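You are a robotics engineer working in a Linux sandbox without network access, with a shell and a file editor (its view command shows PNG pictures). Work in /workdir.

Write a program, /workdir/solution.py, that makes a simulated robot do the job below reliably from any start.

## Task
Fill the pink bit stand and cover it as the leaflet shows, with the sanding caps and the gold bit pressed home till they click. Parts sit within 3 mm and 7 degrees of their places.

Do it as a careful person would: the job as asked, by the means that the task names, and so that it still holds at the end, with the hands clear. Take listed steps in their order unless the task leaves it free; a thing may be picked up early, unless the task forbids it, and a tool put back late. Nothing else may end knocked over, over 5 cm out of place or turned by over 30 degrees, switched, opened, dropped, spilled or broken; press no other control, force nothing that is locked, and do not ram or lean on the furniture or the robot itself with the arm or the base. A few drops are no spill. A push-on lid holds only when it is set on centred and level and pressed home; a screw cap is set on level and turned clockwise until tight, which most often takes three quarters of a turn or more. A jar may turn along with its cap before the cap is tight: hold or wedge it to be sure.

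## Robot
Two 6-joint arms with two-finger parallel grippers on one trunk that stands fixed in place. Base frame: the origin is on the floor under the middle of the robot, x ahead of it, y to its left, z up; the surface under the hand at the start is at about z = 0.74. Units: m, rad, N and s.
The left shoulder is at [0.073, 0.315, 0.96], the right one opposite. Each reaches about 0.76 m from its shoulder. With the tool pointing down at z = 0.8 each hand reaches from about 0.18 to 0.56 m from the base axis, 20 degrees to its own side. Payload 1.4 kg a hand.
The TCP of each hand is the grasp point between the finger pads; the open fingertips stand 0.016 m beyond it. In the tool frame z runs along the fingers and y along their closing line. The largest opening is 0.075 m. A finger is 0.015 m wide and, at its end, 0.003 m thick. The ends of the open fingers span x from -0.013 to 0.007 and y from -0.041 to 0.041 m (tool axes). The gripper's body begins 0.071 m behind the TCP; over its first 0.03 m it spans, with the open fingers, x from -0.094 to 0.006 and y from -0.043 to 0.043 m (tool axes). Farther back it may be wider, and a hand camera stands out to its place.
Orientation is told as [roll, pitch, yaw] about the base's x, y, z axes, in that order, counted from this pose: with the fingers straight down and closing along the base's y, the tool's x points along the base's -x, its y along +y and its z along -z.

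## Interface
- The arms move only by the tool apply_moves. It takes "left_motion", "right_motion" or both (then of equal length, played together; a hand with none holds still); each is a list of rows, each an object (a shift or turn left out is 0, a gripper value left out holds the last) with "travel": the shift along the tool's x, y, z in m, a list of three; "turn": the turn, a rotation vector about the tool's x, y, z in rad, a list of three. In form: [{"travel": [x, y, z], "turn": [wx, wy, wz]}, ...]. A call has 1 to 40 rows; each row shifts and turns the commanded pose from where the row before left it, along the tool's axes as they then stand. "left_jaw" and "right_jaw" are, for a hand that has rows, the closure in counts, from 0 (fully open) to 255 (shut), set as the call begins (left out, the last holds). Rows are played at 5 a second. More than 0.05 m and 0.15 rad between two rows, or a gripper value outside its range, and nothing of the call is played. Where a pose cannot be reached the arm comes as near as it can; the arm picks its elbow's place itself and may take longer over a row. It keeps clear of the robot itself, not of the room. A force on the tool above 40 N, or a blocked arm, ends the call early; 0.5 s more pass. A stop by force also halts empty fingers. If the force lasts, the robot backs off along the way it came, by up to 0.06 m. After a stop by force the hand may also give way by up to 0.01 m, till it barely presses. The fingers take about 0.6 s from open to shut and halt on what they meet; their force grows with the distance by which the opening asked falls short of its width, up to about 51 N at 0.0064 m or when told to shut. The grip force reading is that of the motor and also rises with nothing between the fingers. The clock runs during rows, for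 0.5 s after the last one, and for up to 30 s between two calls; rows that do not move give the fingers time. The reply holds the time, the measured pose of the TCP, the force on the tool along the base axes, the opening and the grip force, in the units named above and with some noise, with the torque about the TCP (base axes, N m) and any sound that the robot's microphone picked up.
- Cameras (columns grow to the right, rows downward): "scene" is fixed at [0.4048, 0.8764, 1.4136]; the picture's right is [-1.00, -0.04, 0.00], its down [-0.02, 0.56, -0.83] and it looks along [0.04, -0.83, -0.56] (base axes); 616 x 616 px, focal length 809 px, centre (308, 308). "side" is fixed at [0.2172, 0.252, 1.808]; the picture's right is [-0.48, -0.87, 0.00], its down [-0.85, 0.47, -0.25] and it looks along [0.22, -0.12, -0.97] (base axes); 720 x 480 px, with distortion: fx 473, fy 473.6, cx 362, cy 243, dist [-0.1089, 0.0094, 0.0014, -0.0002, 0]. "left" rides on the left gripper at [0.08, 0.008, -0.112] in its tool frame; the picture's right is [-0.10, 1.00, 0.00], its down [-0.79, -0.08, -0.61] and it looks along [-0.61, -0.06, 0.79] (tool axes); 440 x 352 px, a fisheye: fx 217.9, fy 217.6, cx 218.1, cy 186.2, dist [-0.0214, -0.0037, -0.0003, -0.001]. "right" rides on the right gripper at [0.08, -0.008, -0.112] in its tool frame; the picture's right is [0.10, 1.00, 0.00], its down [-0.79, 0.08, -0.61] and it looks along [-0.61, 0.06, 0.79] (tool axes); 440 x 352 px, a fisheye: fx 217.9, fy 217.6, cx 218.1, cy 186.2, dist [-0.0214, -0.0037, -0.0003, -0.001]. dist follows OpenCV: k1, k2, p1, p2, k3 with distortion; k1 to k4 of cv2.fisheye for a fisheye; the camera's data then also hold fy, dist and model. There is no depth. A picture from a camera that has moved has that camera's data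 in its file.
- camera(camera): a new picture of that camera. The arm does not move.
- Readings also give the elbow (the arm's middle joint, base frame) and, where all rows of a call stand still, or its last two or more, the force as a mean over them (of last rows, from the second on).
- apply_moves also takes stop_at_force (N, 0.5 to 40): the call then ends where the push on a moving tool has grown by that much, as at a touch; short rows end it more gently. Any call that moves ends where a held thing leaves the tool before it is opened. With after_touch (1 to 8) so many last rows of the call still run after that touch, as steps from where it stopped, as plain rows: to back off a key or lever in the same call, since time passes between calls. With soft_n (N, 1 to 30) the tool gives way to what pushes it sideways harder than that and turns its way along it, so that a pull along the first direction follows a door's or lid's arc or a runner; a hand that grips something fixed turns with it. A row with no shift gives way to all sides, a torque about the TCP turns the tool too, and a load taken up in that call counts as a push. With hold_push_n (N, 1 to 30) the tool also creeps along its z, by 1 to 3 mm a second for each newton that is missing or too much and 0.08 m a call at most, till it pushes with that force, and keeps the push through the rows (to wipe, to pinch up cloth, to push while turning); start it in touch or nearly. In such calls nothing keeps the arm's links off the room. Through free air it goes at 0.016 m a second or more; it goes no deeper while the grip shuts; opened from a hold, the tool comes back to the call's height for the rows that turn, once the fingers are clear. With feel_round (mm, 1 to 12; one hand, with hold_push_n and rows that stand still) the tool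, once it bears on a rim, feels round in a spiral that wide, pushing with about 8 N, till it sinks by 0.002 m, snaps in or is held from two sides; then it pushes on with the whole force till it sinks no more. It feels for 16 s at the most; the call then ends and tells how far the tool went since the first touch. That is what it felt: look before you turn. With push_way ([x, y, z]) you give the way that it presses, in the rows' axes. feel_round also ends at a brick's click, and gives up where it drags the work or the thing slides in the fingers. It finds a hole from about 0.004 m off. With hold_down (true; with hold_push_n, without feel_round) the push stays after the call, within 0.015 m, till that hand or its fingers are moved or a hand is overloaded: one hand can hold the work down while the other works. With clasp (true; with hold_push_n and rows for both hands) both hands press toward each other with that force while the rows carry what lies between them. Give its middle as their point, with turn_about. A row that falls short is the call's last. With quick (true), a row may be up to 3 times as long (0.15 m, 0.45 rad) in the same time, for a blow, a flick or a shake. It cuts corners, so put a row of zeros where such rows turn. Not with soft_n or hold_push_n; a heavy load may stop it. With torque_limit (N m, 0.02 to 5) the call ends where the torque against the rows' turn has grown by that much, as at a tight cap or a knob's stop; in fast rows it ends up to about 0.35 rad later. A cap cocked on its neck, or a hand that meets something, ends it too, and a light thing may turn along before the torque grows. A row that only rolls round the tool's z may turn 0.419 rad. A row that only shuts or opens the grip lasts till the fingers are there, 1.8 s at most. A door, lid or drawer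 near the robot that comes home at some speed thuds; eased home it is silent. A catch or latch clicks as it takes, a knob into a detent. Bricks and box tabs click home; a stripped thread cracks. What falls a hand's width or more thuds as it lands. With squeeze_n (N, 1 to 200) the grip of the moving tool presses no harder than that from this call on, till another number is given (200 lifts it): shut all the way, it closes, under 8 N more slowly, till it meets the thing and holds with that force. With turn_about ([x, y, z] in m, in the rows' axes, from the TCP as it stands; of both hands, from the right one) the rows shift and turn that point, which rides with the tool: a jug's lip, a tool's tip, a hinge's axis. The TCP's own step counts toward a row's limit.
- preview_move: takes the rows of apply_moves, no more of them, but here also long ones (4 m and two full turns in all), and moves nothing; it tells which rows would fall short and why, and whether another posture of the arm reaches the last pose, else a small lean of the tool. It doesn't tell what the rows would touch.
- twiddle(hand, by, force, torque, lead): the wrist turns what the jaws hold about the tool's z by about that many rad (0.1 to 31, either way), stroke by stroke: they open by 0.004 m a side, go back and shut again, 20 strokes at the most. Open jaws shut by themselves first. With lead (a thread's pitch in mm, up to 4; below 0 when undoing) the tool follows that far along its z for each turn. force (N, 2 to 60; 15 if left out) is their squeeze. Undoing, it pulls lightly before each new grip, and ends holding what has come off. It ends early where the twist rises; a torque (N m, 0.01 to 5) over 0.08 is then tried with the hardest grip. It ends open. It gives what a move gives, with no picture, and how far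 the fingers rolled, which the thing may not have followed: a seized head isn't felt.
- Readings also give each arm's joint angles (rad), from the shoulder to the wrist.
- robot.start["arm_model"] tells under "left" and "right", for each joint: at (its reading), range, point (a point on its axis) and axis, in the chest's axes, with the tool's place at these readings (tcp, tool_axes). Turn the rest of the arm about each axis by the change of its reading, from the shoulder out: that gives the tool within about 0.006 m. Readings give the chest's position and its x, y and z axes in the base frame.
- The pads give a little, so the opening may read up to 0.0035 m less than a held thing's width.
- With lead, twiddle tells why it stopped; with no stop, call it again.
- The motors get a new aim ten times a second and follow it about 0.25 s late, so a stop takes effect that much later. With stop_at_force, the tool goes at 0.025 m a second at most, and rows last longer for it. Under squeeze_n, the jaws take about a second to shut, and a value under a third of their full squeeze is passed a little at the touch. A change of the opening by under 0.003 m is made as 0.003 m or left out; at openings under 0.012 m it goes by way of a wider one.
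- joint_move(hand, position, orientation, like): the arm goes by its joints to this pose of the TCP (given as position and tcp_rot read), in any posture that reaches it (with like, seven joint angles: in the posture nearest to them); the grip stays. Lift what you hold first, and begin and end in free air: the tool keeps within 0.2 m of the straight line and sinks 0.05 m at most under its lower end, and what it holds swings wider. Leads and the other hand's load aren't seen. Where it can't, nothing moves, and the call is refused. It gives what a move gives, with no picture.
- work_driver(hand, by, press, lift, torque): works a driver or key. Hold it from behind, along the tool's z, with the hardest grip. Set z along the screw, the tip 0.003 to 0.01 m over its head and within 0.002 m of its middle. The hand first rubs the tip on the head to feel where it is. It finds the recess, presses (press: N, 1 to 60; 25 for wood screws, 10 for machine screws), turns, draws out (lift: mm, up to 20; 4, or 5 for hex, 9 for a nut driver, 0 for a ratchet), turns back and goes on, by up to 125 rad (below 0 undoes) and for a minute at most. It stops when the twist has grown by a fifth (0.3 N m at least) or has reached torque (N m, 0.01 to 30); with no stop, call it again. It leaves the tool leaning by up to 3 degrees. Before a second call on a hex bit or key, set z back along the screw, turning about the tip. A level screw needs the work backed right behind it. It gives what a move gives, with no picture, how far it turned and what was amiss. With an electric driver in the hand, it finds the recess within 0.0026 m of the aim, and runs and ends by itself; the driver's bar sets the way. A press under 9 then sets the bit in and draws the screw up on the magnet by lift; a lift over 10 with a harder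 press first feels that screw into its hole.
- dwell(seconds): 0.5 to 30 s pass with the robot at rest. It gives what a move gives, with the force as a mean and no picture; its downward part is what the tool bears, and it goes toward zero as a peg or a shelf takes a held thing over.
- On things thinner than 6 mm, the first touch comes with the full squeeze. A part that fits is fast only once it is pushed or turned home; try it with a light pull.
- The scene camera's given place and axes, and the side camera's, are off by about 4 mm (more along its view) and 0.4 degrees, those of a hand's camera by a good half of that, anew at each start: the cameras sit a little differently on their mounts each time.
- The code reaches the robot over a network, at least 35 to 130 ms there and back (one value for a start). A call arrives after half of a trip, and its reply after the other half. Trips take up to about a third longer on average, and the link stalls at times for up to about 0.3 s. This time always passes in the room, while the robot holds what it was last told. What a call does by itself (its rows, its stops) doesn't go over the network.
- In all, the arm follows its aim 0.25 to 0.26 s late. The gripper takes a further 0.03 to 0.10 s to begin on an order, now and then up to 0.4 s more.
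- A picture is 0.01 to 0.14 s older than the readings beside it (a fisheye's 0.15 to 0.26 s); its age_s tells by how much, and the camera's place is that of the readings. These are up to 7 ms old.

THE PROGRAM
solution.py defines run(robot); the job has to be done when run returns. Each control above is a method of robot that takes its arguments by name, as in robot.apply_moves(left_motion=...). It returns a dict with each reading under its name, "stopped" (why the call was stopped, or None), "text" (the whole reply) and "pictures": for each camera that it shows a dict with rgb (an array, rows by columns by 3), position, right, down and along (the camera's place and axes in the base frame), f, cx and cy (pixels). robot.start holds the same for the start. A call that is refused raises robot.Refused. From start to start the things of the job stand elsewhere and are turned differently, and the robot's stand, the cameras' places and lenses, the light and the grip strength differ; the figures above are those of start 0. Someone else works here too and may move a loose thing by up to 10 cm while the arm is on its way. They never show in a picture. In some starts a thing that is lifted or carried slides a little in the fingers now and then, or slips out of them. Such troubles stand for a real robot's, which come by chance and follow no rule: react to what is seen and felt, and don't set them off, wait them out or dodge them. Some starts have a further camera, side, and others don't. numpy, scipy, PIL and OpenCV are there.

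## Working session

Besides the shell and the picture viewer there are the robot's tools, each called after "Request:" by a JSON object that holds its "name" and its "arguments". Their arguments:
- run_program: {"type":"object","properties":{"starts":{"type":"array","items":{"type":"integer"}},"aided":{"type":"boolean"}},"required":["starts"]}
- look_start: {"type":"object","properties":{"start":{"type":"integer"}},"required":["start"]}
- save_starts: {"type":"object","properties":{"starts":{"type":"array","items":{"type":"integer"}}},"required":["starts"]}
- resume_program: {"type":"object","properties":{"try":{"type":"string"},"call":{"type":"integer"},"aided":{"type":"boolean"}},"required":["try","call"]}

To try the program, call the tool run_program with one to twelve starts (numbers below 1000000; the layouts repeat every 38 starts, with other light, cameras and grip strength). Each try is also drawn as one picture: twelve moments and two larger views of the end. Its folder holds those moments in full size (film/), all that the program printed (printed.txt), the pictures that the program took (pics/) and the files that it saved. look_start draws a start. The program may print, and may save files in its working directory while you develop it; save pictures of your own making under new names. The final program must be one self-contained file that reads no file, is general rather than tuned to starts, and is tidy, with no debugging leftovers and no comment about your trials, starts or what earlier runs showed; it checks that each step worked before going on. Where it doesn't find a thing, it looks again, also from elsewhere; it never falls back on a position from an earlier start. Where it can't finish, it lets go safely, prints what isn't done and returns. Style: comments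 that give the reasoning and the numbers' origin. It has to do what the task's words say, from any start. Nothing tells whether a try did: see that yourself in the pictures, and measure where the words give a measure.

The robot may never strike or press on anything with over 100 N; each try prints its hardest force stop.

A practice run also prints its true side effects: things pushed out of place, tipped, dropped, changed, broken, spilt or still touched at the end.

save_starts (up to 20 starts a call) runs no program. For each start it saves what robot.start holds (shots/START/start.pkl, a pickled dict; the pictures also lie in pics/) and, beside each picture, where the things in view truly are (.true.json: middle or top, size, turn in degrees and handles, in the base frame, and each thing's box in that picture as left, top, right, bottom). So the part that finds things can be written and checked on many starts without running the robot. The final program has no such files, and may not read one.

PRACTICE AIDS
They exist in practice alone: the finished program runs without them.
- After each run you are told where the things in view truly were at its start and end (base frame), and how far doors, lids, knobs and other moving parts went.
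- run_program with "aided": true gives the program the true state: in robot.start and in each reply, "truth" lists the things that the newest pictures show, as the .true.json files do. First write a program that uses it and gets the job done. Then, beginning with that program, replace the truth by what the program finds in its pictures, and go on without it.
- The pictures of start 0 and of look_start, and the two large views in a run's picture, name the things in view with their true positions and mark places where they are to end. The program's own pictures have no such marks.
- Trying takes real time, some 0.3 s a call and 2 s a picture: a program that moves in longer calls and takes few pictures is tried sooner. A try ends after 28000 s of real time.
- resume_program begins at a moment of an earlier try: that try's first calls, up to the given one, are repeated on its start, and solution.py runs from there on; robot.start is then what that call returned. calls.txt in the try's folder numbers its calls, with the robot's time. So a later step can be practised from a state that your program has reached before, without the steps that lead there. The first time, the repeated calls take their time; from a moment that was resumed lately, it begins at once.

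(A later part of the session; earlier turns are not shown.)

```bash
cd /workdir; cat src/c_marks.py src/d_track.py
```

```text
from b_arm import *


# ---------------------------------------------------------------- the landmarks
# Sizes are measured from pictures, in frames under the middle of each block, plate or cover.

STAND_TOP = 20 * MM
STAND_BOXES = [Box((-0.1035, -0.0423, 0), (0.152, 0.0423, 0.0077), "stand"),
               Box((-0.094, -0.0335, 0), (0.094, 0.0335, 0.019), "stand")]       # under its chamfer
STAND_FACE = Box((-0.0929, -0.0324, 0), (0.0929, 0.0324, STAND_TOP))
CUP = np.array([0.125, 0, 0.050])            # middle of the cup's rim
CUP_BOX = Box((0.110, -0.015, 0), (0.140, 0.015, 0.050), "stand")
STAND_COLOUR = np.array([120.0, 88.0, 96.0])
# The leaflet's plan: for each bit its hole (mm), and the radius and colour of the ring round it.
RINGS = {"orange": (-75, 16, 7.6, (180, 96, 58)), "blue": (-45, 16, 7.6, (61, 74, 139)),
         "green": (-15, 16, 7.6, (70, 112, 73)), "yellow": (15, 16, 7.6, (180, 153, 73)),
         "pink": (45, 16, 7.6, (183, 113, 141)), "white": (75, 16, 7.6, (189, 178, 181)),
         "small mandrel": (-60, -16, 6.1, (102, 67, 57)), "medium mandrel": (-30, -16, 7.3, (102, 67, 57)),
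         "large mandrel": (0, -16, 8.7, (102, 67, 57)), "purple": (30, -16, 7.6, (86, 53, 107)),
         "red": (60, -16, 7.6, (137, 50, 54))}
HOLES = {name: np.array([x * MM, y * MM, STAND_TOP]) for name, (x, y, _, _) in RINGS.items()}

TRAY_TOP = 20 * MM
LEDGE = 6 * MM
TRAY_BOXES = [Box((-0.0858, -0.0668, 0), (0.0662, 0.0668, 0.0055), "tray"),
              Box((-0.049, -0.0666, 0), (0.049, 0.0666, 0.0206), "tray")]
TRAY_COLOUR = np.array([68.0, 77.0, 84.0])
TRAY_HOLES = grid(np.arange(-1, 2) * 0.032, np.arange(-1.5, 2) * 0.032, TRAY_TOP).reshape(-1, 3)
HOLE_DEPTH = 14 * MM                       # in both

PLATE_BOX = Box((-0.075, -0.105, 0), (0.075, 0.105, 0.006), "tray")
HOLDER = np.array([0.050, 0.061, 0.006])     # where the handpiece's foot stands on the plate
HOLDER_BOX = Box(HOLDER - (0.015, 0.015, 0), HOLDER + (0.015, 0.015, 0.032), "tray")

COVER_BOX = Box((-0.097, -0.036, 0), (0.097, 0.036, 0.059))
KNOB_BOX = Box((-0.009, -0.009, 0.059), (0.009, 0.009, 0.075))
COVER_RIM = np.array([0.0952, 0.0344, 0.058])      # a corner of the purple upper frame's centre line
PURPLE = unit([-0.1, -0.65, 0.75])         # colour weights that see it against wood, plate and stand
LIGHT = unit(np.ones(3))                   # colour weights that see brightness


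def tint(colour, against):
    """Weights that see a colour but give zero for another one in any light or shade."""
    b = unit(against)
    return unit(colour - (colour @ b) * b)


class Edges:
    """Points on the edges of a thing: place, tangent, outward direction, the colour weights under
    which the picture gets darker on the way out, and the number of the edge that each is on."""

    def __init__(self, point, tangent, outward, weight, group=0):
        self.point = np.reshape(point, (-1, 3))
        self.tangent, self.outward, self.weight = (
            np.broadcast_to(a, self.point.shape) for a in (tangent, outward, weight))
        self.group = np.broadcast_to(group, len(self.point))

    def fields(self):
        return self.point, self.tangent, self.outward, self.weight, self.group

    def only(self, keep):
        return Edges(*(a[keep] for a in self.fields()))

    @staticmethod
    def join(many):
        *fields, _ = (np.concatenate(a) for a in zip(*(e.fields() for e in many)))
        first = np.cumsum([0] + [e.group.max(initial=0) + 1 for e in many])
        return Edges(*fields, np.concatenate([e.group + n for e, n in zip(many, first)]))

    def in_picture(self, view):
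        """Pixel positions and outward unit normals."""
        uv = view.project(self.point)
        t = unit(view.project(self.point + MM * self.tangent) - uv)
        n = np.stack([t[:, 1], -t[:, 0]], 1)
        out = view.project(self.point + MM * self.outward) - uv
        return uv, n * np.where(np.sum(n * out, 1) < 0, -1, 1)[:, None]


def ring_edges(centre, radius, weight, n=14):
    c = circle(n)
    return Edges(centre + radius * c, cross(UP, c), c, weight)


def sides(box, eye, step):
    """For each of a box's four sides: whether it faces the eye, points along its top, its direction
    and its normal."""
    for a, b in ((0, 1), (1, 0)):
        for side, bound in ((-1, box.low), (1, box.high)):
            p = np.tile(box.high, (int((box.high[b] - box.low[b]) / step), 1))
            p[:, a], p[:, b] = bound[a], np.linspace(box.low[b] + 3 * MM, box.high[b] - 3 * MM, len(p))
            yield (eye[a] - bound[a]) * side > 0, p, np.eye(3)[b], side * np.eye(3)[a]


def outline(boxes, eye, weight, step=5 * MM):
    """Edges along which boxes (in their common frame, as is the eye) stand out against the table."""
    edges = Edges.join([Edges(p * (1, 1, not facing), along, out, weight)
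                        for box in boxes for facing, p, along, out in sides(box, eye, step)])
    beside = edges.point + 1.5 * MM * edges.outward
    return edges.only(np.all([box.entry(eye, beside) == np.inf for box in boxes], 0))


def stand_edges(eye):
    """The polished sides mirror the table, so only top edges serve. The weights are those that found
    them most often in some hundred pictures."""
    found = [ring_edges(HOLES[name], r * MM, tint(np.array(c, float), STAND_COLOUR))
             for name, (_, _, r, c) in RINGS.items()]
    found += [Edges(p, along, out, unit([-1, -1, 4] if facing else [0, -1, 1]))
              for facing, p, along, out in sides(STAND_BOXES[0], eye, 6 * MM)]
    found += [Edges(p, along, out, unit([0, 1, 1])) for facing, p, along, out in sides(STAND_FACE, eye, 8 * MM) if facing]
    edges = Edges.join(found)
    return edges.only(np.all([box.entry(eye, edges.point) > 1 for box in (CUP_BOX, STAND_BOXES[1])], 0))


def tray_edges(eye):
    holes = [ring_edges(hole, 2.7 * MM, -LIGHT, 6) for hole in TRAY_HOLES]
    return Edges.join(holes + [outline(TRAY_BOXES, eye, -tint(WOOD, TRAY_COLOUR))])


def plate_edges(eye):
    return outline([PLATE_BOX], eye, -tint(WOOD, TRAY_COLOUR), step=6 * MM)


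def cover_edges(eye):
    """Both sides of each bar of the upper frame. The lower one hardly shows against the stand."""
    bars, corners = [], COVER_RIM * np.array([(1, 1, 1), (-1, 1, 1), (-1, -1, 1), (1, -1, 1)])
    for a, b in zip(corners, np.roll(corners, 1, 0)):
        p = a + np.linspace(0.06, 0.94, int(norm(b - a) / 0.006) + 2)[:, None] * (b - a)
        sideways = unit(cross(b - a, p - eye))
        half = 1.5 * MM * np.abs(sideways).sum(1, keepdims=True)       # a bar is 3 mm square
        bars += [Edges(p + side * half * sideways, unit(b - a), side * sideways, PURPLE) for side in (-1, 1)]
    return Edges.join(bars)


def finger_edges():
    """Outline of the wide open fingers (tool frame), as the hand's own camera sees it. The corners
    (mm; y from the pad outward) are a mean over pictures with many different mounts."""
    inner = [(-8.5, 0, 10), (-15.5, 0.3, 4), (-22.7, 0.7, -4), (-29.2, 1, -12), (-37.4, 1.5, -22), (-46.7, 2, -33)]
    outer = [(6.2, 3.1, 12), (6.3, 4.6, 4), (6.3, 6, -4), (6.3, 7.3, -12), (6.4, 12.2, -24), (6.4, 18.8, -40)]
    tip = [(4.9, 0.6, 16.3), (4.9, 1, 16.3)]
    edges = []
    for side in (-1, 1):
        for corners, outward in ((inner, -EY), (outer, EY), (tip, UP)):
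            p = (np.array(corners) * MM + EY * WIDE_OPEN / 2) * (1, side, 1)
            edges += [Edges(p[:-1] + t * np.diff(p, axis=0), unit(np.diff(p, axis=0)), outward * (1, side, 1), -LIGHT)
                      for t in (1 / 6, 1 / 2, 5 / 6)]
    return Edges(*Edges.join(edges).fields()[:4])        # one outline: all of it blurs alike


def edge_strengths(view, uv, normal, weight, offsets):
    """Fall of the weighted colour, per pixel, at offsets along the normals."""
    along = np.stack([-normal[:, 1], normal[:, 0]], 1)
    step = offsets[1] - offsets[0]
    pad = int(np.ceil(2.4 / step))
    u = offsets[0] + step * np.arange(-pad, len(offsets) + pad)
    line = uv[:, None] + u[None, :, None] * normal[:, None]
    colours = sum(view.read(line + k * along[:, None]) for k in (-0.8, 0, 0.8)) / 3
    profile = np.einsum("nuc,nc->nu", colours, weight)
    x = step * np.arange(-pad, pad + 1)
    kernel = -x * np.exp(-x * x / (2 * 0.8 ** 2))
    kernel /= np.sum(-x * kernel)
    return np.lib.stride_tricks.sliding_window_view(profile, len(x), 1) @ kernel


def strongest(strength, offsets):
    """Place and height of each row's peak, and whether it lies inside the row."""
    i = strength.argmax(1)
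    inside = (i > 0) & (i < len(offsets) - 1)
    i = np.clip(i, 1, len(offsets) - 2)
    a, b, c = (strength[np.arange(len(i)), i + k] for k in (-1, 0, 1))
    fine = np.clip(0.5 * (a - c) / np.minimum(a - 2 * b + c, -1e-6), -1, 1)
    return offsets[i] + fine * (offsets[1] - offsets[0]), b, inside


def find_edges(view, edges, reach):
    """Where the edges really show, within reach pixels: (which, pixel, normal, trust)."""
    uv, normal = edges.in_picture(view)
    offsets = np.arange(-reach, reach + 0.1, 0.5)
    place, height, inside = strongest(edge_strengths(view, uv, normal, edges.weight, offsets), offsets)
    uv = uv + place[:, None] * normal
    ok = inside & (height > 1.5) & view.shows(uv + 2 * normal) & view.shows(uv - 2 * normal)
    return ok, uv[ok], normal[ok], np.minimum(height[ok] / 6, 1)


def pixel_slopes(view, points, normal):
    """Change of the pixel along each normal for each of the six small motions of the points' frame."""
    uv = view.project(points)
    g = np.stack([np.sum((view.project(points + 1e-4 * e) - uv) * normal, 1) / 1e-4 for e in np.eye(3)], 1)
    return np.hstack([g, cross(points, g)])


def best_shift(view, edges, reach):
    """The shift in the picture, up to reach pixels, that puts most of the edges on real ones, and
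    its votes."""
    if "slopes" not in view.shared:
        soft = cv2.GaussianBlur(view.rgb, (0, 0), 1.3)
        view.shared["slopes"] = np.concatenate([cv2.Sobel(soft, -1, 1, 0), cv2.Sobel(soft, -1, 0, 1)], 2) / 8
    pad = 2 * reach
    slopes = cv2.copyMakeBorder(view.shared["slopes"] * view.free[..., None], *[pad] * 4, cv2.BORDER_CONSTANT)
    uv, normal = edges.in_picture(view)
    weight = -(normal[:, :, None] * edges.weight[:, None, :]).reshape(-1, 6).astype(np.float32)
    votes = np.zeros((pad + 1, pad + 1), np.float32)
    for (u, v), w in zip(np.round(uv).astype(int) + reach, weight):
        patch = slopes[max(v, 0):v + pad + 1, max(u, 0):u + pad + 1]
        if patch.shape[:2] == votes.shape:
            votes += np.clip(patch @ w, -2, 4)
    return np.array(np.unravel_index(votes.argmax(), votes.shape)[::-1]) - reach, votes.max()


def register(view, edges, spread, first=np.zeros(6), reach=4):
    """Fit a body to its edges in one picture, whose pose is given in the body's frame. spread is the
    covariance of the body's six small motions, first a guess of them. Returns the motion, its new
    covariance and for each edge point how well it agrees, from 0 to 1."""
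    # More unknowns take up what points have in common: blur and shadows move a whole edge by some
    # 0.5 px, and the errors of model and lens move the whole picture by some 0.15 px.
    groups = edges.group.max() + 1
    prior = np.diag(1 / np.array([1] * 6 + [0.15] * 2 + [0.5] * groups) ** 2)
    prior[:6, :6] = np.linalg.inv(spread)
    x = np.r_[first, np.zeros(2 + groups)]
    for width in (reach, max(reach / 2, 2.5), 2.5):
        ok, uv, normal, trust = find_edges(view.seen_from(nudge(x[:6])), edges, width)
        points, member = edges.point[ok], np.eye(groups)[edges.group[ok]]
        for tolerance in np.geomspace(width / 2, max(width / 6, 0.8), 3):
            local = view.seen_from(nudge(x[:6]))
            J = np.hstack([pixel_slopes(local, points, normal), normal, member])
            miss = np.sum((uv - local.project(points)) * normal, 1)
            left = miss - J[:, 6:] @ x[6:]
            w = trust / (1 + (left / tolerance) ** 2) / (1 + (miss / (2 * tolerance)) ** 2) ** 2 / 0.6 ** 2
            H = prior + J.T @ (J * w[:, None])
            x += np.linalg.solve(H, J.T @ (w * left) - prior @ x)
    agreeing = np.zeros(len(ok))
    agreeing[ok] = trust * (np.abs(miss) < 1.2)
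    return nudge(x[:6]), np.linalg.inv(H)[:6, :6], agreeing


def stand_likeness(c):
    """Of all large things only the stand has less green than both red and blue."""
    return (c[..., 2] > 0.97 * c[..., 1]) & (c[..., 0] > 1.15 * c[..., 1])


def tray_likeness(c):
    return (c[..., 2] > 1.05 * c[..., 0]) & (c[..., 1] > c[..., 0]) & (c[..., 1] < 130)


def filled(d):
    """Template of a footprint with a bare band round it, by the distance from its outline."""
    return (d < 0) * 1.0 - 0.5 * ((d > 0.008) & (d < 0.02))


def find_shape(view, image, height, box, template, yaws, ys):
    """Best place for a box's outline in an image of votes, taken to lie at a height: (score, frame)."""
    step = 4 * MM
    xs, ys = np.arange(0.15, 0.8, step), np.arange(*ys, step)
    uv = view.project(grid(xs, ys, TABLE + height))
    votes = view.read(uv, image.astype(np.float32)) * view.shows(uv)
    cells = grid(np.arange(-42, 43) * step, np.arange(-42, 43) * step, 0)
    prism = Box(box.low - UP, box.high + UP)
    best = (-np.inf, None)
    for yaw in yaws:
        kernel = template(prism.distance(cells @ rot(UP * yaw))).astype(np.float32)
        score = cv2.filter2D(votes, -1, kernel / np.abs(kernel).sum(), borderType=cv2.BORDER_CONSTANT)
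        i, j = np.unravel_index(score.argmax(), score.shape)
        if score[i, j] > best[0]:
            best = score[i, j], flat_frame(xs[i], ys[j], yaw)
    return best


def stand_guesses(view):
    """The footprint alone does not tell which end has the cup, so both ways are offered."""
    votes = 2.0 * stand_likeness(view.rgb) - 1
    score, M = find_shape(view, votes, 0.012, STAND_BOXES[0], filled, np.arange(0, 180, 3) * DEG, (-0.4, 0.35))
    middle = (STAND_BOXES[0].low[0] + STAND_BOXES[0].high[0]) / 2
    return [M, M @ frame(rot(UP * np.pi), (2 * middle, 0, 0))] if score > 0.3 else []


def tray_guesses(view):
    """The tray stands square to the table, on the robot's left; the like plate on the right is not it."""
    votes = 2.0 * tray_likeness(view.rgb) - 1
    score, M = find_shape(view, votes, 0.012, TRAY_BOXES[0], filled, np.arange(-12, 13, 3) * DEG, (-0.05, 0.5))
    return [M] if score > 0.3 else []


def plate_guesses(view):
    """Part of the plate is seen through the cover, which makes it redder but leaves it dark."""
    c = view.rgb
    votes = 2.0 * ((c[..., 2] > 0.95 * c[..., 0]) & (c[..., 1] < 130)) - 1
    score, M = find_shape(view, votes, 0.006, PLATE_BOX, filled, np.arange(-24, 25, 3) * DEG, (-0.6, 0.0))
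    return [M] if score > 0.3 else []


def cover_guesses(view):
    """The upper frame is the brighter and more often in sight; the cover may lean on the plate's edge."""
    purple = cv2.GaussianBlur(view.rgb @ PURPLE.astype(np.float32), (0, 0), 1)
    votes = np.clip(cv2.morphologyEx(purple, cv2.MORPH_TOPHAT, np.ones((7, 7))) / 10, 0, 1)
    score, M = find_shape(view, cv2.GaussianBlur(votes, (0, 0), 1.5), 0.062, COVER_BOX,
                          lambda d: (np.abs(d + MM) < 3 * MM) * 1.0, np.arange(0, 180, 3) * DEG, (-0.62, 0.35))
    return [shifted(M, UP * 4 * MM)] if score > 0.15 else []
from c_marks import *


# ---------------------------------------------------------------- calibration on the job
# The motors' readings miss the fingertips by more than a hole is wide, and differently in each
# posture. So every picture of a hand is matched to the stand, the tray and the hand's own fingers,
# and one Kalman filter learns from that where the landmarks are and how each arm is truly built.

SLACK = 1.2e-3                     # rad of play in each joint ...
SLACK_TRAVEL = 0.15                # ... which is new after the joint has turned this far
LANDMARKS = {"tray": (tray_edges, tray_guesses), "stand": (stand_edges, stand_guesses),
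             "plate": (plate_edges, plate_guesses), "cover": (cover_edges, cover_guesses)}
ON_TABLE = np.array([0, 0, 0.3 * MM, 2e-3, 2e-3, 0])      # a landmark lies flat, but for this
PROPPED = np.array([0, 0, 3 * MM, 0.06, 0.03, 0])         # the cover need not
IN_HAND = np.array([3 * MM, 3 * MM, 3 * MM, 0.03, 0.03, 0.03])      # how well a hand knows what it holds
SHOVED = np.array([0.01, 0.01, 0, 0, 0, 0.08])            # how well a footprint gives its place
TOUCHED = SHOVED / 30                                     # how far a landmark may go when it is touched


class Match:
    """A body fitted to its edges in a view whose pose is given in the body's frame, within a spread."""

    def __init__(self, view, edges, spread):
        uv, normal = edges.in_picture(view)
        seen = view.shows(uv)
        J = pixel_slopes(view, edges.point[seen], normal[seen])
        doubt = np.sqrt(np.percentile(np.sum(J @ spread * J, 1), 90))          # in pixels
        first = np.zeros(6)
        if doubt > 1.5:
            shift, _ = best_shift(view, edges, int(min(3.5 * doubt, 40)))
            first = np.linalg.solve(np.linalg.inv(spread) + J.T @ J / 4, J.T @ normal[seen] @ shift / 4)
        motion, self.spread, agreeing = register(view, edges, spread, first, np.clip(2 * doubt, 4, 9))
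        self.seen = inverse(view.pose) @ motion                               # its frame in the camera's
        # 22 is the 0.1 % point of chi-square with six degrees of freedom.
        self.likely = twist(motion) @ np.linalg.solve(spread, twist(motion)) < 22
        # Long edges agree however far a body has slid along them, so its x and y are counted apart.
        telling = (1 - edges.tangent[:, :2] ** 2) * view.shows(view.project(carry(motion, edges.point)))[:, None]
        self.support = np.min(agreeing @ telling)
        self.share = np.min((agreeing @ telling + 1) / (telling.sum(0) + 3))


class Tracker:
    ARM = {"left": 0, "right": 54}        # 48 errors of the build, then the 6 joints' play
    BODY = {name: 108 + 6 * k for k, name in enumerate(LANDMARKS)}

    def __init__(self):
        self.arms = {hand: Arm(hand) for hand in HANDS}
        self.anchor = {}                  # for each landmark found, the frame its motion counts from
        # The sizes are those that the robot's description gives: millimetres and some degrees.
        build = np.tile([3 * MM] * 3 + [0.015] * 3, (8, 1))
        build[0] = 0.02
        build[range(6), 3 + np.array(JOINT_AXES)] = 0.05
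        build[7] = [2.2 * MM] * 3 + [4e-3] * 3
        arm = np.r_[build.ravel(), [SLACK] * 6]
        self.P = np.diag(np.r_[arm, arm, np.zeros(6 * len(LANDMARKS))] ** 2)
        self.x = np.zeros(len(self.P))

    def body(self, name):
        i = self.BODY[name]
        return self.anchor[name] @ nudge(self.x[i:i + 6])

    def camera(self, hand, q):
        return self.arms[hand].pose(q) @ self.arms[hand].true_mount

    def apply(self, step):
        self.x += step
        for hand, i in self.ARM.items():
            errors = self.x[i:i + 48].reshape(8, 6).copy()
            errors[range(6), 3 + np.array(JOINT_AXES)] += self.x[i + 48:i + 54]
            self.arms[hand].set_errors(errors)

    def joints_turned(self, hand, turns):
        at = self.ARM[hand] + 48 + np.arange(6)
        kept = np.exp(-np.abs(turns) / SLACK_TRAVEL)
        self.P[at] *= kept[:, None]
        self.P[:, at] *= kept
        self.P[at, at] += (1 - kept ** 2) * SLACK ** 2
        self.x[at] *= kept
        self.apply(0)

    def loosen(self, name, spread):
        at = self.BODY[name] + np.arange(6)
        self.P[at, at] += np.square(spread)

    def slopes(self, hand, q, name):
        """A landmark's frame (for None: the hand's own), and how it seems to move for the hand's
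        camera with each unknown."""
        arm, i = self.arms[hand], self.ARM[hand]
        frames = arm.chain(q, arm.true_links)
        frames.append(frames[-1] @ arm.true_mount)
        M = self.body(name) if name else frames[6]
        G = np.zeros((6, len(self.x)))
        into = -np.kron(np.eye(2), M[:3, :3].T)
        for k in range(8) if name else [7]:
            G[:, i + 6 * k:i + 6 * k + 6] = into @ twist_slopes(frames[k], M[:3, 3])
        G[:, i + 48:i + 54] = G[:, i + 6 * np.arange(6) + 3 + np.array(JOINT_AXES)]
        if name:
            G[:, self.BODY[name]:self.BODY[name] + 6] = np.eye(6)
        return M, G

    def match(self, view, hand, q, name):
        """Fit a landmark or the fingers; None if too little of it is in the picture."""
        M, G = self.slopes(hand, q, name)
        view.pose = self.camera(hand, q)
        local = view.seen_from(M)
        edges = LANDMARKS[name][0](local.eye) if name else finger_edges()
        if local.shows(local.project(edges.point)).sum() >= 25:
            return Match(local, edges, G @ self.P @ G.T)

    def learn(self, hand, q, name, match):
        """Move all unknowns so that the body lies before the camera as it was fitted."""
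        for _ in range(2):
            M, G = self.slopes(hand, q, name)
            S = G @ self.P @ G.T
            gain = np.linalg.solve(S, G @ self.P).T
            self.apply(gain @ twist(inverse(M) @ self.camera(hand, q) @ match.seen))
        self.P -= gain @ (S - match.spread) @ gain.T
        self.P = (self.P + self.P.T) / 2

    def place(self, name, M, spread=None):
        """Start a landmark afresh at a guessed place."""
        at = self.BODY[name] + np.arange(6)
        self.anchor[name] = M
        self.x[at], self.P[at], self.P[:, at] = 0, 0, 0
        self.loosen(name, SHOVED + (PROPPED if name == "cover" else ON_TABLE) if spread is None else spread)

    def explanations(self, view, hand, q, name):
        """Copies of the filter, in growing order of what they suppose has happened."""
        if name in self.anchor:
            yield [copy.deepcopy(self)]
            trial = copy.deepcopy(self)                  # the arm is off more than usual, or a nudge
            at = self.ARM[hand] + 48 + np.arange(6)
            trial.P[at, at] += (5 * SLACK) ** 2
            trial.loosen(name, SHOVED / 4)
            yield [trial]
        view.pose = self.camera(hand, q)                 # not found yet, or carried off
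        guesses = LANDMARKS[name][1](view)
        trials = [copy.deepcopy(self) for _ in guesses]
        for trial, M in zip(trials, guesses):
            trial.place(name, M)
        yield trials

    def follow(self, view, hand, q, name):
        """Learn from one landmark in one picture. Returns whether it showed."""
        before = 0
        for trials in self.explanations(view, hand, q, name):
            fits = [(match, trial) for trial in trials if (match := trial.match(view, hand, q, name))]
            if not fits:
                break
            match, trial = max(fits, key=lambda fit: fit[0].support)
            afresh = not np.array_equal(trial.anchor[name], self.anchor.get(name))
            # In the right place some 0.5 to 0.85 of the edges agree, and in a wrong one under 0.4.
            enough = match.share > max(0.5, before + 0.2) and match.support > 14 if afresh else match.share > 0.42
            before = max(before, match.share * match.likely)
            if match.likely and enough:
                first = not self.anchor
                self.anchor, self.x, self.P = trial.anchor, trial.x, trial.P
                self.learn(hand, q, name, match)
                if first:
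                    self.tie_world(name)
                return True
        return False

    def tie_world(self, name):
        """Let the world's frame be the first landmark's, so that what has been found stays put while
        the arms are still being learnt."""
        at = self.BODY[name] + np.array([0, 1, 5])
        self.P -= self.P[:, at] @ np.linalg.solve(self.P[np.ix_(at, at)] + 1e-10 * np.eye(3), self.P[at])

    def see_fingers(self, view, hand, q):
        match = self.match(view, hand, q, None)
        if match and match.share > 0.55:
            self.learn(hand, q, None, match)
```

```bash
cd /workdir; cat src/e_room.py src/f_rig.py
```

```text
from d_track import *


# ---------------------------------------------------------------- keeping clear

def tool_axes(azimuth, tilt, roll=0.0):
    """Tool orientations: pointing down, then swung by tilt toward the azimuth with the camera's side
    low (a negative tilt leans back, with the fingers' flare low), then rolled out of that plane."""
    azimuth, tilt, roll = np.broadcast_arrays(azimuth, tilt, roll)
    return spin(2, azimuth) @ spin(0, roll) @ spin(1, -tilt) @ frame(DOWN_POSE)


def placed(turns, points, origin=(0, 0, 0)):
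    """Poses with these orientations whose point origin (tool frame) lies at the points."""
    M = np.array(turns)
    M[..., :3, 3] = points - M[..., :3, :3] @ np.asarray(origin, float)
    return M


def inverse_all(poses):
    M = np.zeros_like(poses)
    M[..., :3, :3], M[..., 3, 3] = np.swapaxes(poses[..., :3, :3], -1, -2), 1
    M[..., :3, 3] = -(poses[..., None, :3, 3] @ poses[..., :3, :3])[..., 0, :]
    return M


def carry_all(poses, points):
    return points @ np.swapaxes(poses[..., :3, :3], -1, -2) + poses[..., None, :3, 3]


def bearing(hand, point):
    """Azimuth of a point from a hand's shoulder."""
    d = point - SHOULDER[hand]
    return np.arctan2(d[1], d[0])


def box_balls(box, step=6 * MM):
    """Points along a box's upper edges, which a flat side of the hand may meet between its own points."""
    (x0, y0, _), (x1, y1, z) = box.low, box.high
    p = [(x, y, z) for x in np.arange(x0, x1, step) for y in (y0, y1)]
    p += [(x, y, z) for y in np.arange(y0, y1, step) for x in (x0, x1)]
    return np.c_[carry(box.M, p), np.zeros(len(p))]


class Room:
    """Obstacles above the table: boxes, and balls as rows of x, y, z and radius."""

    def __init__(self, boxes=(), balls=()):
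        self.boxes = list(boxes)
        self.balls = np.concatenate([np.zeros((0, 4)), *balls])

    def near(self, point, reach):
        return Room([box for box in self.boxes if box.distance(point) < reach],
                    [self.balls[norm(self.balls[:, :3] - point) < reach]])

    def distance(self, points):
        d = np.full(points.shape[:-1], 1.0)
        for box in self.boxes:
            d = np.minimum(d, box.distance(points))
        if len(self.balls):
            d = np.minimum(d, (norm(points[..., None, :] - self.balls[:, :3]) - self.balls[:, 3]).min(-1))
        return d

    def clearance(self, poses, opening, enough=0.03):
        """Least distance of a hand in each pose from the obstacles, counted up to enough."""
        least, opening = np.full(len(poses), enough), np.broadcast_to(opening, len(poses))
        if self.boxes:
            points = carry_all(poses, hand_points(opening))
            tops = [box.corners()[:, 2].max() + enough for box in self.boxes]
            pose, k = np.nonzero(points[..., 2] < max(tops))
            points = points[pose, k]
            for box, top in zip(self.boxes, tops):
                low = points[:, 2] < top
                np.minimum.at(least, pose[low], box.distance(points[low]))
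        # Most balls are plainly beyond the fingertips or beside the fingers.
        p = self.balls[:, :3] @ poses[:, :3, :3] - poses[:, None, :3, 3] @ poses[:, :3, :3]
        reach, back = enough + self.balls[:, 3], TIP - p[..., 2]
        pose, k = np.nonzero((back > -reach) & (np.abs(p[..., 1]) < opening[:, None] / 2 + 0.6 * back + 2 * reach))
        np.minimum.at(least, pose, hand_distance(p[pose, k], opening[pose]) - self.balls[k, 3])
        return least


def height_of_hand(poses, opening):
    """Height of a hand's lowest point over the table."""
    up = poses[:, 2, :3]
    return (up @ SHUT_HAND.T + (up * np.reshape(opening, (-1, 1))) @ HAND_SPREAD.T).min(1) + poses[:, 2, 3] - TABLE


def arm_balls(arm, q):
    """Balls that enclose an arm from its elbow to the fingertips, for many postures."""
    frames = arm.chain(q, arm.true_links)
    elbow, wrist, yaw = (frames[i][..., :3, 3] for i in (2, 3, 4))
    links = np.stack([elbow + t * (wrist - elbow) for t in (0, 0.25, 0.5, 0.75, 1)] + [yaw], -2)
    centres = np.concatenate([links, carry_all(frames[-1], HAND_BALLS[:, :3])], -2)
    radii = np.r_[[0.055] * 6, HAND_BALLS[:, 3]]
    return np.concatenate([centres, np.broadcast_to(radii[:, None], centres.shape[:-1] + (1,))], -1)


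def ball_gap(a, b):
    return (norm(a[..., :, None, :3] - b[..., None, :, :3]) - a[..., :, None, 3] - b[..., None, :, 3]).min((-1, -2))
from e_room import *


# ---------------------------------------------------------------- moving and looking

class Setback(Exception):
    """A step did not work; the job takes stock and tries again."""


def attempt(action, *args):
    """Do something; returns whether it worked."""
    try:
        action(*args)
        return True
    except Setback as setback:
        print("Setback:", setback)
        DEV.log("!!!!! SETBACK", setback)  #DEV
        return False


def persist(action, *args):
    return any(attempt(action, *args) for _ in range(3))


NO_LOAD = np.zeros((0, 4))
# Out at the side, where a hand is in nobody's way.
PARKED = {hand: placed(tool_axes(side * 10 * DEG, 20 * DEG), np.array([0.27, side * 0.45, 0.96]))
          for hand, side in (("left", 1), ("right", -1))}
TRAVEL_ROOM = 0.02                 # the tool cuts corners by about this much at full speed


def hand_clouds(pose, opening):
    """A hand as convex pieces: each finger in two (its flare is hollow), then the boxes."""
    points = hand_points(opening)
    fingers, boxes = points[:-27 * len(HAND_BOXES)], points[-27 * len(HAND_BOXES):]
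    pieces = [fingers[(side * fingers[:, 1] > 0) & part]
              for side in (-1, 1) for part in (fingers[:, 2] > -0.034, fingers[:, 2] < -0.03)]
    return [carry(pose, p) for p in pieces + np.split(boxes, len(HAND_BOXES))]


def ball_cloud(balls):
    corners = unit(np.array(np.meshgrid(*[(-1, 0, 1)] * 3)).reshape(3, -1).T)
    return (balls[:, None, :3] + balls[:, None, 3:] * corners).reshape(-1, 3)


def within_reach(path):
    """The first part of a path, up to where a joint nears its limit."""
    return path[:max(np.cumprod(leeway(path) > 0.02).sum(), 1)]


class Rig:
    """Both arms. Poses are true ones, in the world's frame; only the rows go by the motors' readings."""

    def __init__(self, robot):
        self.robot, self.reply = robot, robot.start
        self.tracker = Tracker()
        self.arms = self.tracker.arms
        self.aim = {hand: reading_pose(self.reply, hand) for hand in HANDS}     # what is commanded
        self.q = {hand: self.arms[hand].read_angles(self.aim[hand]) for hand in HANDS}
        self.gain = {hand: np.ones(3) for hand in HANDS}
        self.clicks = 0                    # how many have been heard
        for hand in HANDS:
            self.arms[hand].mount = inverse(self.aim[hand]) @ View(hand, robot.start["pictures"][hand]).told
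        self.tracker.apply(0)

    def pose(self, hand):
        return self.arms[hand].pose(self.q[hand])

    def opening(self, hand):
        return max(round(self.reply[hand + "_opening"], 4), 1e-4)

    def play(self, hand, postures, hold=1, jaw=None, **options):
        """Command the postures, one to a row, and stay at the last one for some more rows."""
        poses = [self.arms[hand].read_pose(np.clip(q, LOW_LIMIT, HIGH_LIMIT)) for q in postures]
        poses += (poses or [self.aim[hand]])[-1:] * hold
        if jaw is not None:
            options[hand + "_jaw"] = int(round(255 * (1 - min(jaw / WIDE_OPEN, 1))))
        for first in range(0, len(poses), 40):
            chain = [self.aim[hand]] + poses[first:first + 40]
            steps = [twist(inverse(a) @ b) for a, b in zip(chain, chain[1:])]
            rows = [{"travel": s[:3].tolist(), "turn": s[3:].tolist()} for s in steps]
            try:
                self.reply = self.robot.apply_moves(**{hand + "_motion": rows}, **options)
            except self.robot.Refused as refusal:
                raise Setback(f"a move was refused: {refusal}")
            self.aim[hand] = chain[-1]
            self.clicks += sum(line.startswith("heard") and ("snap" in line or "click" in line)
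                               for line in self.reply["text"].splitlines())
            for h in HANDS:
                q = self.arms[h].read_angles(reading_pose(self.reply, h))
                self.tracker.joints_turned(h, q - self.q[h])
                self.q[h] = q
            trouble = self.reply["stopped"] or ("out of reach" in self.reply["text"] and "out of reach")
            if trouble:                      # the robot then goes on from where it is
                self.aim[hand] = reading_pose(self.reply, hand)
                if len(postures) or self.reply["stopped"]:
                    raise Setback(f"the {hand} arm stopped: {trouble}")

    def push(self, hand):
        """The upward force on the tool; the joints' friction is in it."""
        return self.reply[hand + "_contact_force"][2]

    def jaws(self, hand, opening, **options):
        self.play(hand, [], hold=3, jaw=opening, **options)

    def follow(self, hand, path, pace=0.04, **options):
        """Play a finely drawn path, slowly at both ends. What the command is ahead of the arm (its
        sag and friction) is kept, so that the tool does not jump at the start."""
        arm = self.arms[hand]
        path = path + arm.read_angles(self.aim[hand]) - self.q[hand]
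        poses = arm.read_pose(path)
        # A row may hold 0.05 m and 0.15 rad, so a radian counts as a third of a metre.
        way = np.cumsum([0] + [max(d, a / 3) for d, a in map(gap, poses, poses[1:])])
        marks = [0]
        while marks[-1] < way[-1] or len(marks) < 2:
            marks.append(marks[-1] + min(pace, 0.01 + 0.8 * marks[-1], 0.005 + 0.6 * (way[-1] - marks[-1])))
        self.play(hand, np.stack([np.interp(marks[1:], way, joint) for joint in path.T], 1), **options)

    def straight(self, hand, start, goal):
        """Postures along the straight line between two poses."""
        d, a = gap(start, goal)
        steps = np.linspace(0, 1, int(max(d / 0.01, a / 0.05)) + 2)
        return self.arms[hand].angles(np.array([blend(start, goal, t) for t in steps]))

    def move(self, hand, step, pace=0.02, **options):
        """Shift the tool in a straight line. It keeps the orientation that the soft wrist gives it."""
        path = self.straight(hand, self.pose(hand), shifted(self.pose(hand), step))
        if leeway(path).min() < 0:
            raise Setback("a straight move is out of reach")
        self.follow(hand, path, pace, **options)

    def bring(self, hand, origin, goal, pace=0.02):
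        """Take a point of the tool straight to a place."""
        self.move(hand, goal - carry(self.pose(hand), origin), pace)

    def rise(self, hand, height):
        """Go straight up, as far as the arm can."""
        path = self.straight(hand, self.pose(hand), shifted(self.pose(hand), UP * height))
        self.follow(hand, within_reach(path), 0.02)

    def settle(self, hand, origin, goal, within=0.7 * MM, tries=4):
        """Correct until a point of the tool is at the goal; returns what is still missing. Friction
        leaves some 0.6 mm at random after each move, so a full correction would only chase that."""
        for left in range(tries, -1, -1):
            miss = goal - carry(self.pose(hand), origin)
            if norm(miss) < within or not left:
                return miss
            step = 0.8 * miss * min(1, 0.012 / norm(miss))
            self.play(hand, [self.arms[hand].read_angles(shifted(self.aim[hand], step))], hold=0)

    def align(self, hand, goal, origin):
        """Go to a pose nearby, correcting the tool's turn as well as the place of a point of it."""
        for _ in range(4):
            self.follow(hand, self.straight(hand, self.pose(hand), goal), 0.015, hold=0)
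            if gap(self.pose(hand), goal)[1] < 0.25 * DEG:
                break
        self.settle(hand, origin, carry(goal, origin), 0.5 * MM)

    def room_for(self, hand, postures, room, opening, load=NO_LOAD):
        """Least distance of the hand and its load (balls in the tool's frame) from anything."""
        poses = self.arms[hand].pose(postures)
        other = arm_balls(self.arms[OTHER[hand]], self.q[OTHER[hand]])
        least = [room.clearance(poses, opening), height_of_hand(poses, opening),
                 ball_gap(arm_balls(self.arms[hand], postures), other)]
        if len(load):
            centres = carry_all(poses, load[:, :3])
            least.append((np.minimum(room.distance(centres), centres[..., 2] - TABLE) - load[:, 3]).min(1))
        return np.min(least, 0)

    def travel(self, hand, goal, room, load=NO_LOAD, jaw=None):
        """Go to a pose by the joints: directly if that is clear, else over the top or by the side."""
        arm, start = self.arms[hand], self.pose(hand)
        opening = round(max(self.opening(hand), jaw or 0), 3)
        routes = []
        for via in ([], [arm.angles(PARKED[hand])]):
            for lift in (0, 0.03, 0.06, 0.1, 0.15):
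                up, down = (within_reach(self.straight(hand, M, shifted(M, UP * np.clip(0.98 - M[2, 3], 0, lift))))
                            for M in (start, goal))
                corners = [up[-1], *via, down[-1]]
                legs = [np.linspace(a, b, int(np.abs(b - a).max() / 0.04) + 2) for a, b in zip(corners, corners[1:])]
                path = np.concatenate([up, *legs, down[::-1]])
                clear = self.room_for(hand, path, room, opening, load)
                way = np.r_[0, np.cumsum(norm(np.diff(arm.pose(path)[:, :3, 3], axis=0)))]
                wanted = np.minimum(np.minimum(clear[0] + way / 4, clear[-1] + (way[-1] - way) / 4), TRAVEL_ROOM)
                routes.append(((clear - wanted).min() - 0.02 * len(via), path))
                if (clear - wanted).min() > -2 * MM:
                    return self.follow(hand, path, jaw=jaw, hold=2)
        short, path = max(routes, key=lambda route: route[0])
        if short < -0.8 * TRAVEL_ROOM:
            raise Setback("no clear way for the " + hand + " hand")
        self.follow(hand, path, pace=0.02, jaw=jaw, hold=2)

    def viewpoints(self, hand, target, room, distances):
        """Clear poses from which a hand's camera sees a point above its fingers: (poses, sight lines)."""
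        arm = self.arms[hand]
        azimuth, tilt, distance = (a.ravel() for a in np.meshgrid(
            bearing(hand, target) + np.arange(-120, 121, 15) * DEG, np.arange(-35, 61, 12) * DEG, distances))
        # The nearer the point, the higher in the picture it has to be for the fingers to pass over it.
        rise = np.interp(distance, (0.13, 0.2), (36 * DEG, 22 * DEG))
        sight = np.stack([0 * rise, -np.sin(rise), np.cos(rise)], 1) * distance[:, None] @ arm.true_mount[:3, :3].T
        turns = tool_axes(azimuth, tilt)
        sight = np.einsum("nij,nj->ni", turns[:, :3, :3], sight)
        poses = placed(turns, target - sight, arm.true_mount[:3, 3])
        q = arm.angles(poses)
        good = (leeway(q) > 0.12) & (poses[:, 0, 3] > 0.2)
        good[good] = self.room_for(hand, q[good], room, round(self.opening(hand), 3)) > 0.022
        return poses[good], sight[good]

    def picture(self, hand):
        """A picture of a hand's camera, less its own fingers."""
        view = View(hand, self.robot.camera(camera=hand)["pictures"][hand])
        if self.opening(hand) > WIDE_OPEN - MM:
            self.tracker.see_fingers(view, hand, self.q[hand])
        view.pose = self.tracker.camera(hand, self.q[hand])
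        view = view.without(hand_clouds(self.pose(hand), self.opening(hand))[:6], 1)
        self.gain[hand] = view.balance(self.gain[hand])
        return view

    def look(self, hand, marks, covers=()):
        """Take a picture and learn from the landmarks in it. covers are clouds of things that hide them."""
        view, other = self.picture(hand), OTHER[hand]
        links = arm_balls(self.arms[other], self.q[other])[:6]
        view = view.without(hand_clouds(self.pose(other), self.opening(other)) + [ball_cloud(links)], 4)
        bare = view.without(covers, 2)
        view.marks = [name for name in marks if self.tracker.follow(bare, hand, self.q[hand], name)]
        view.pose = self.tracker.camera(hand, self.q[hand])
        return view
```

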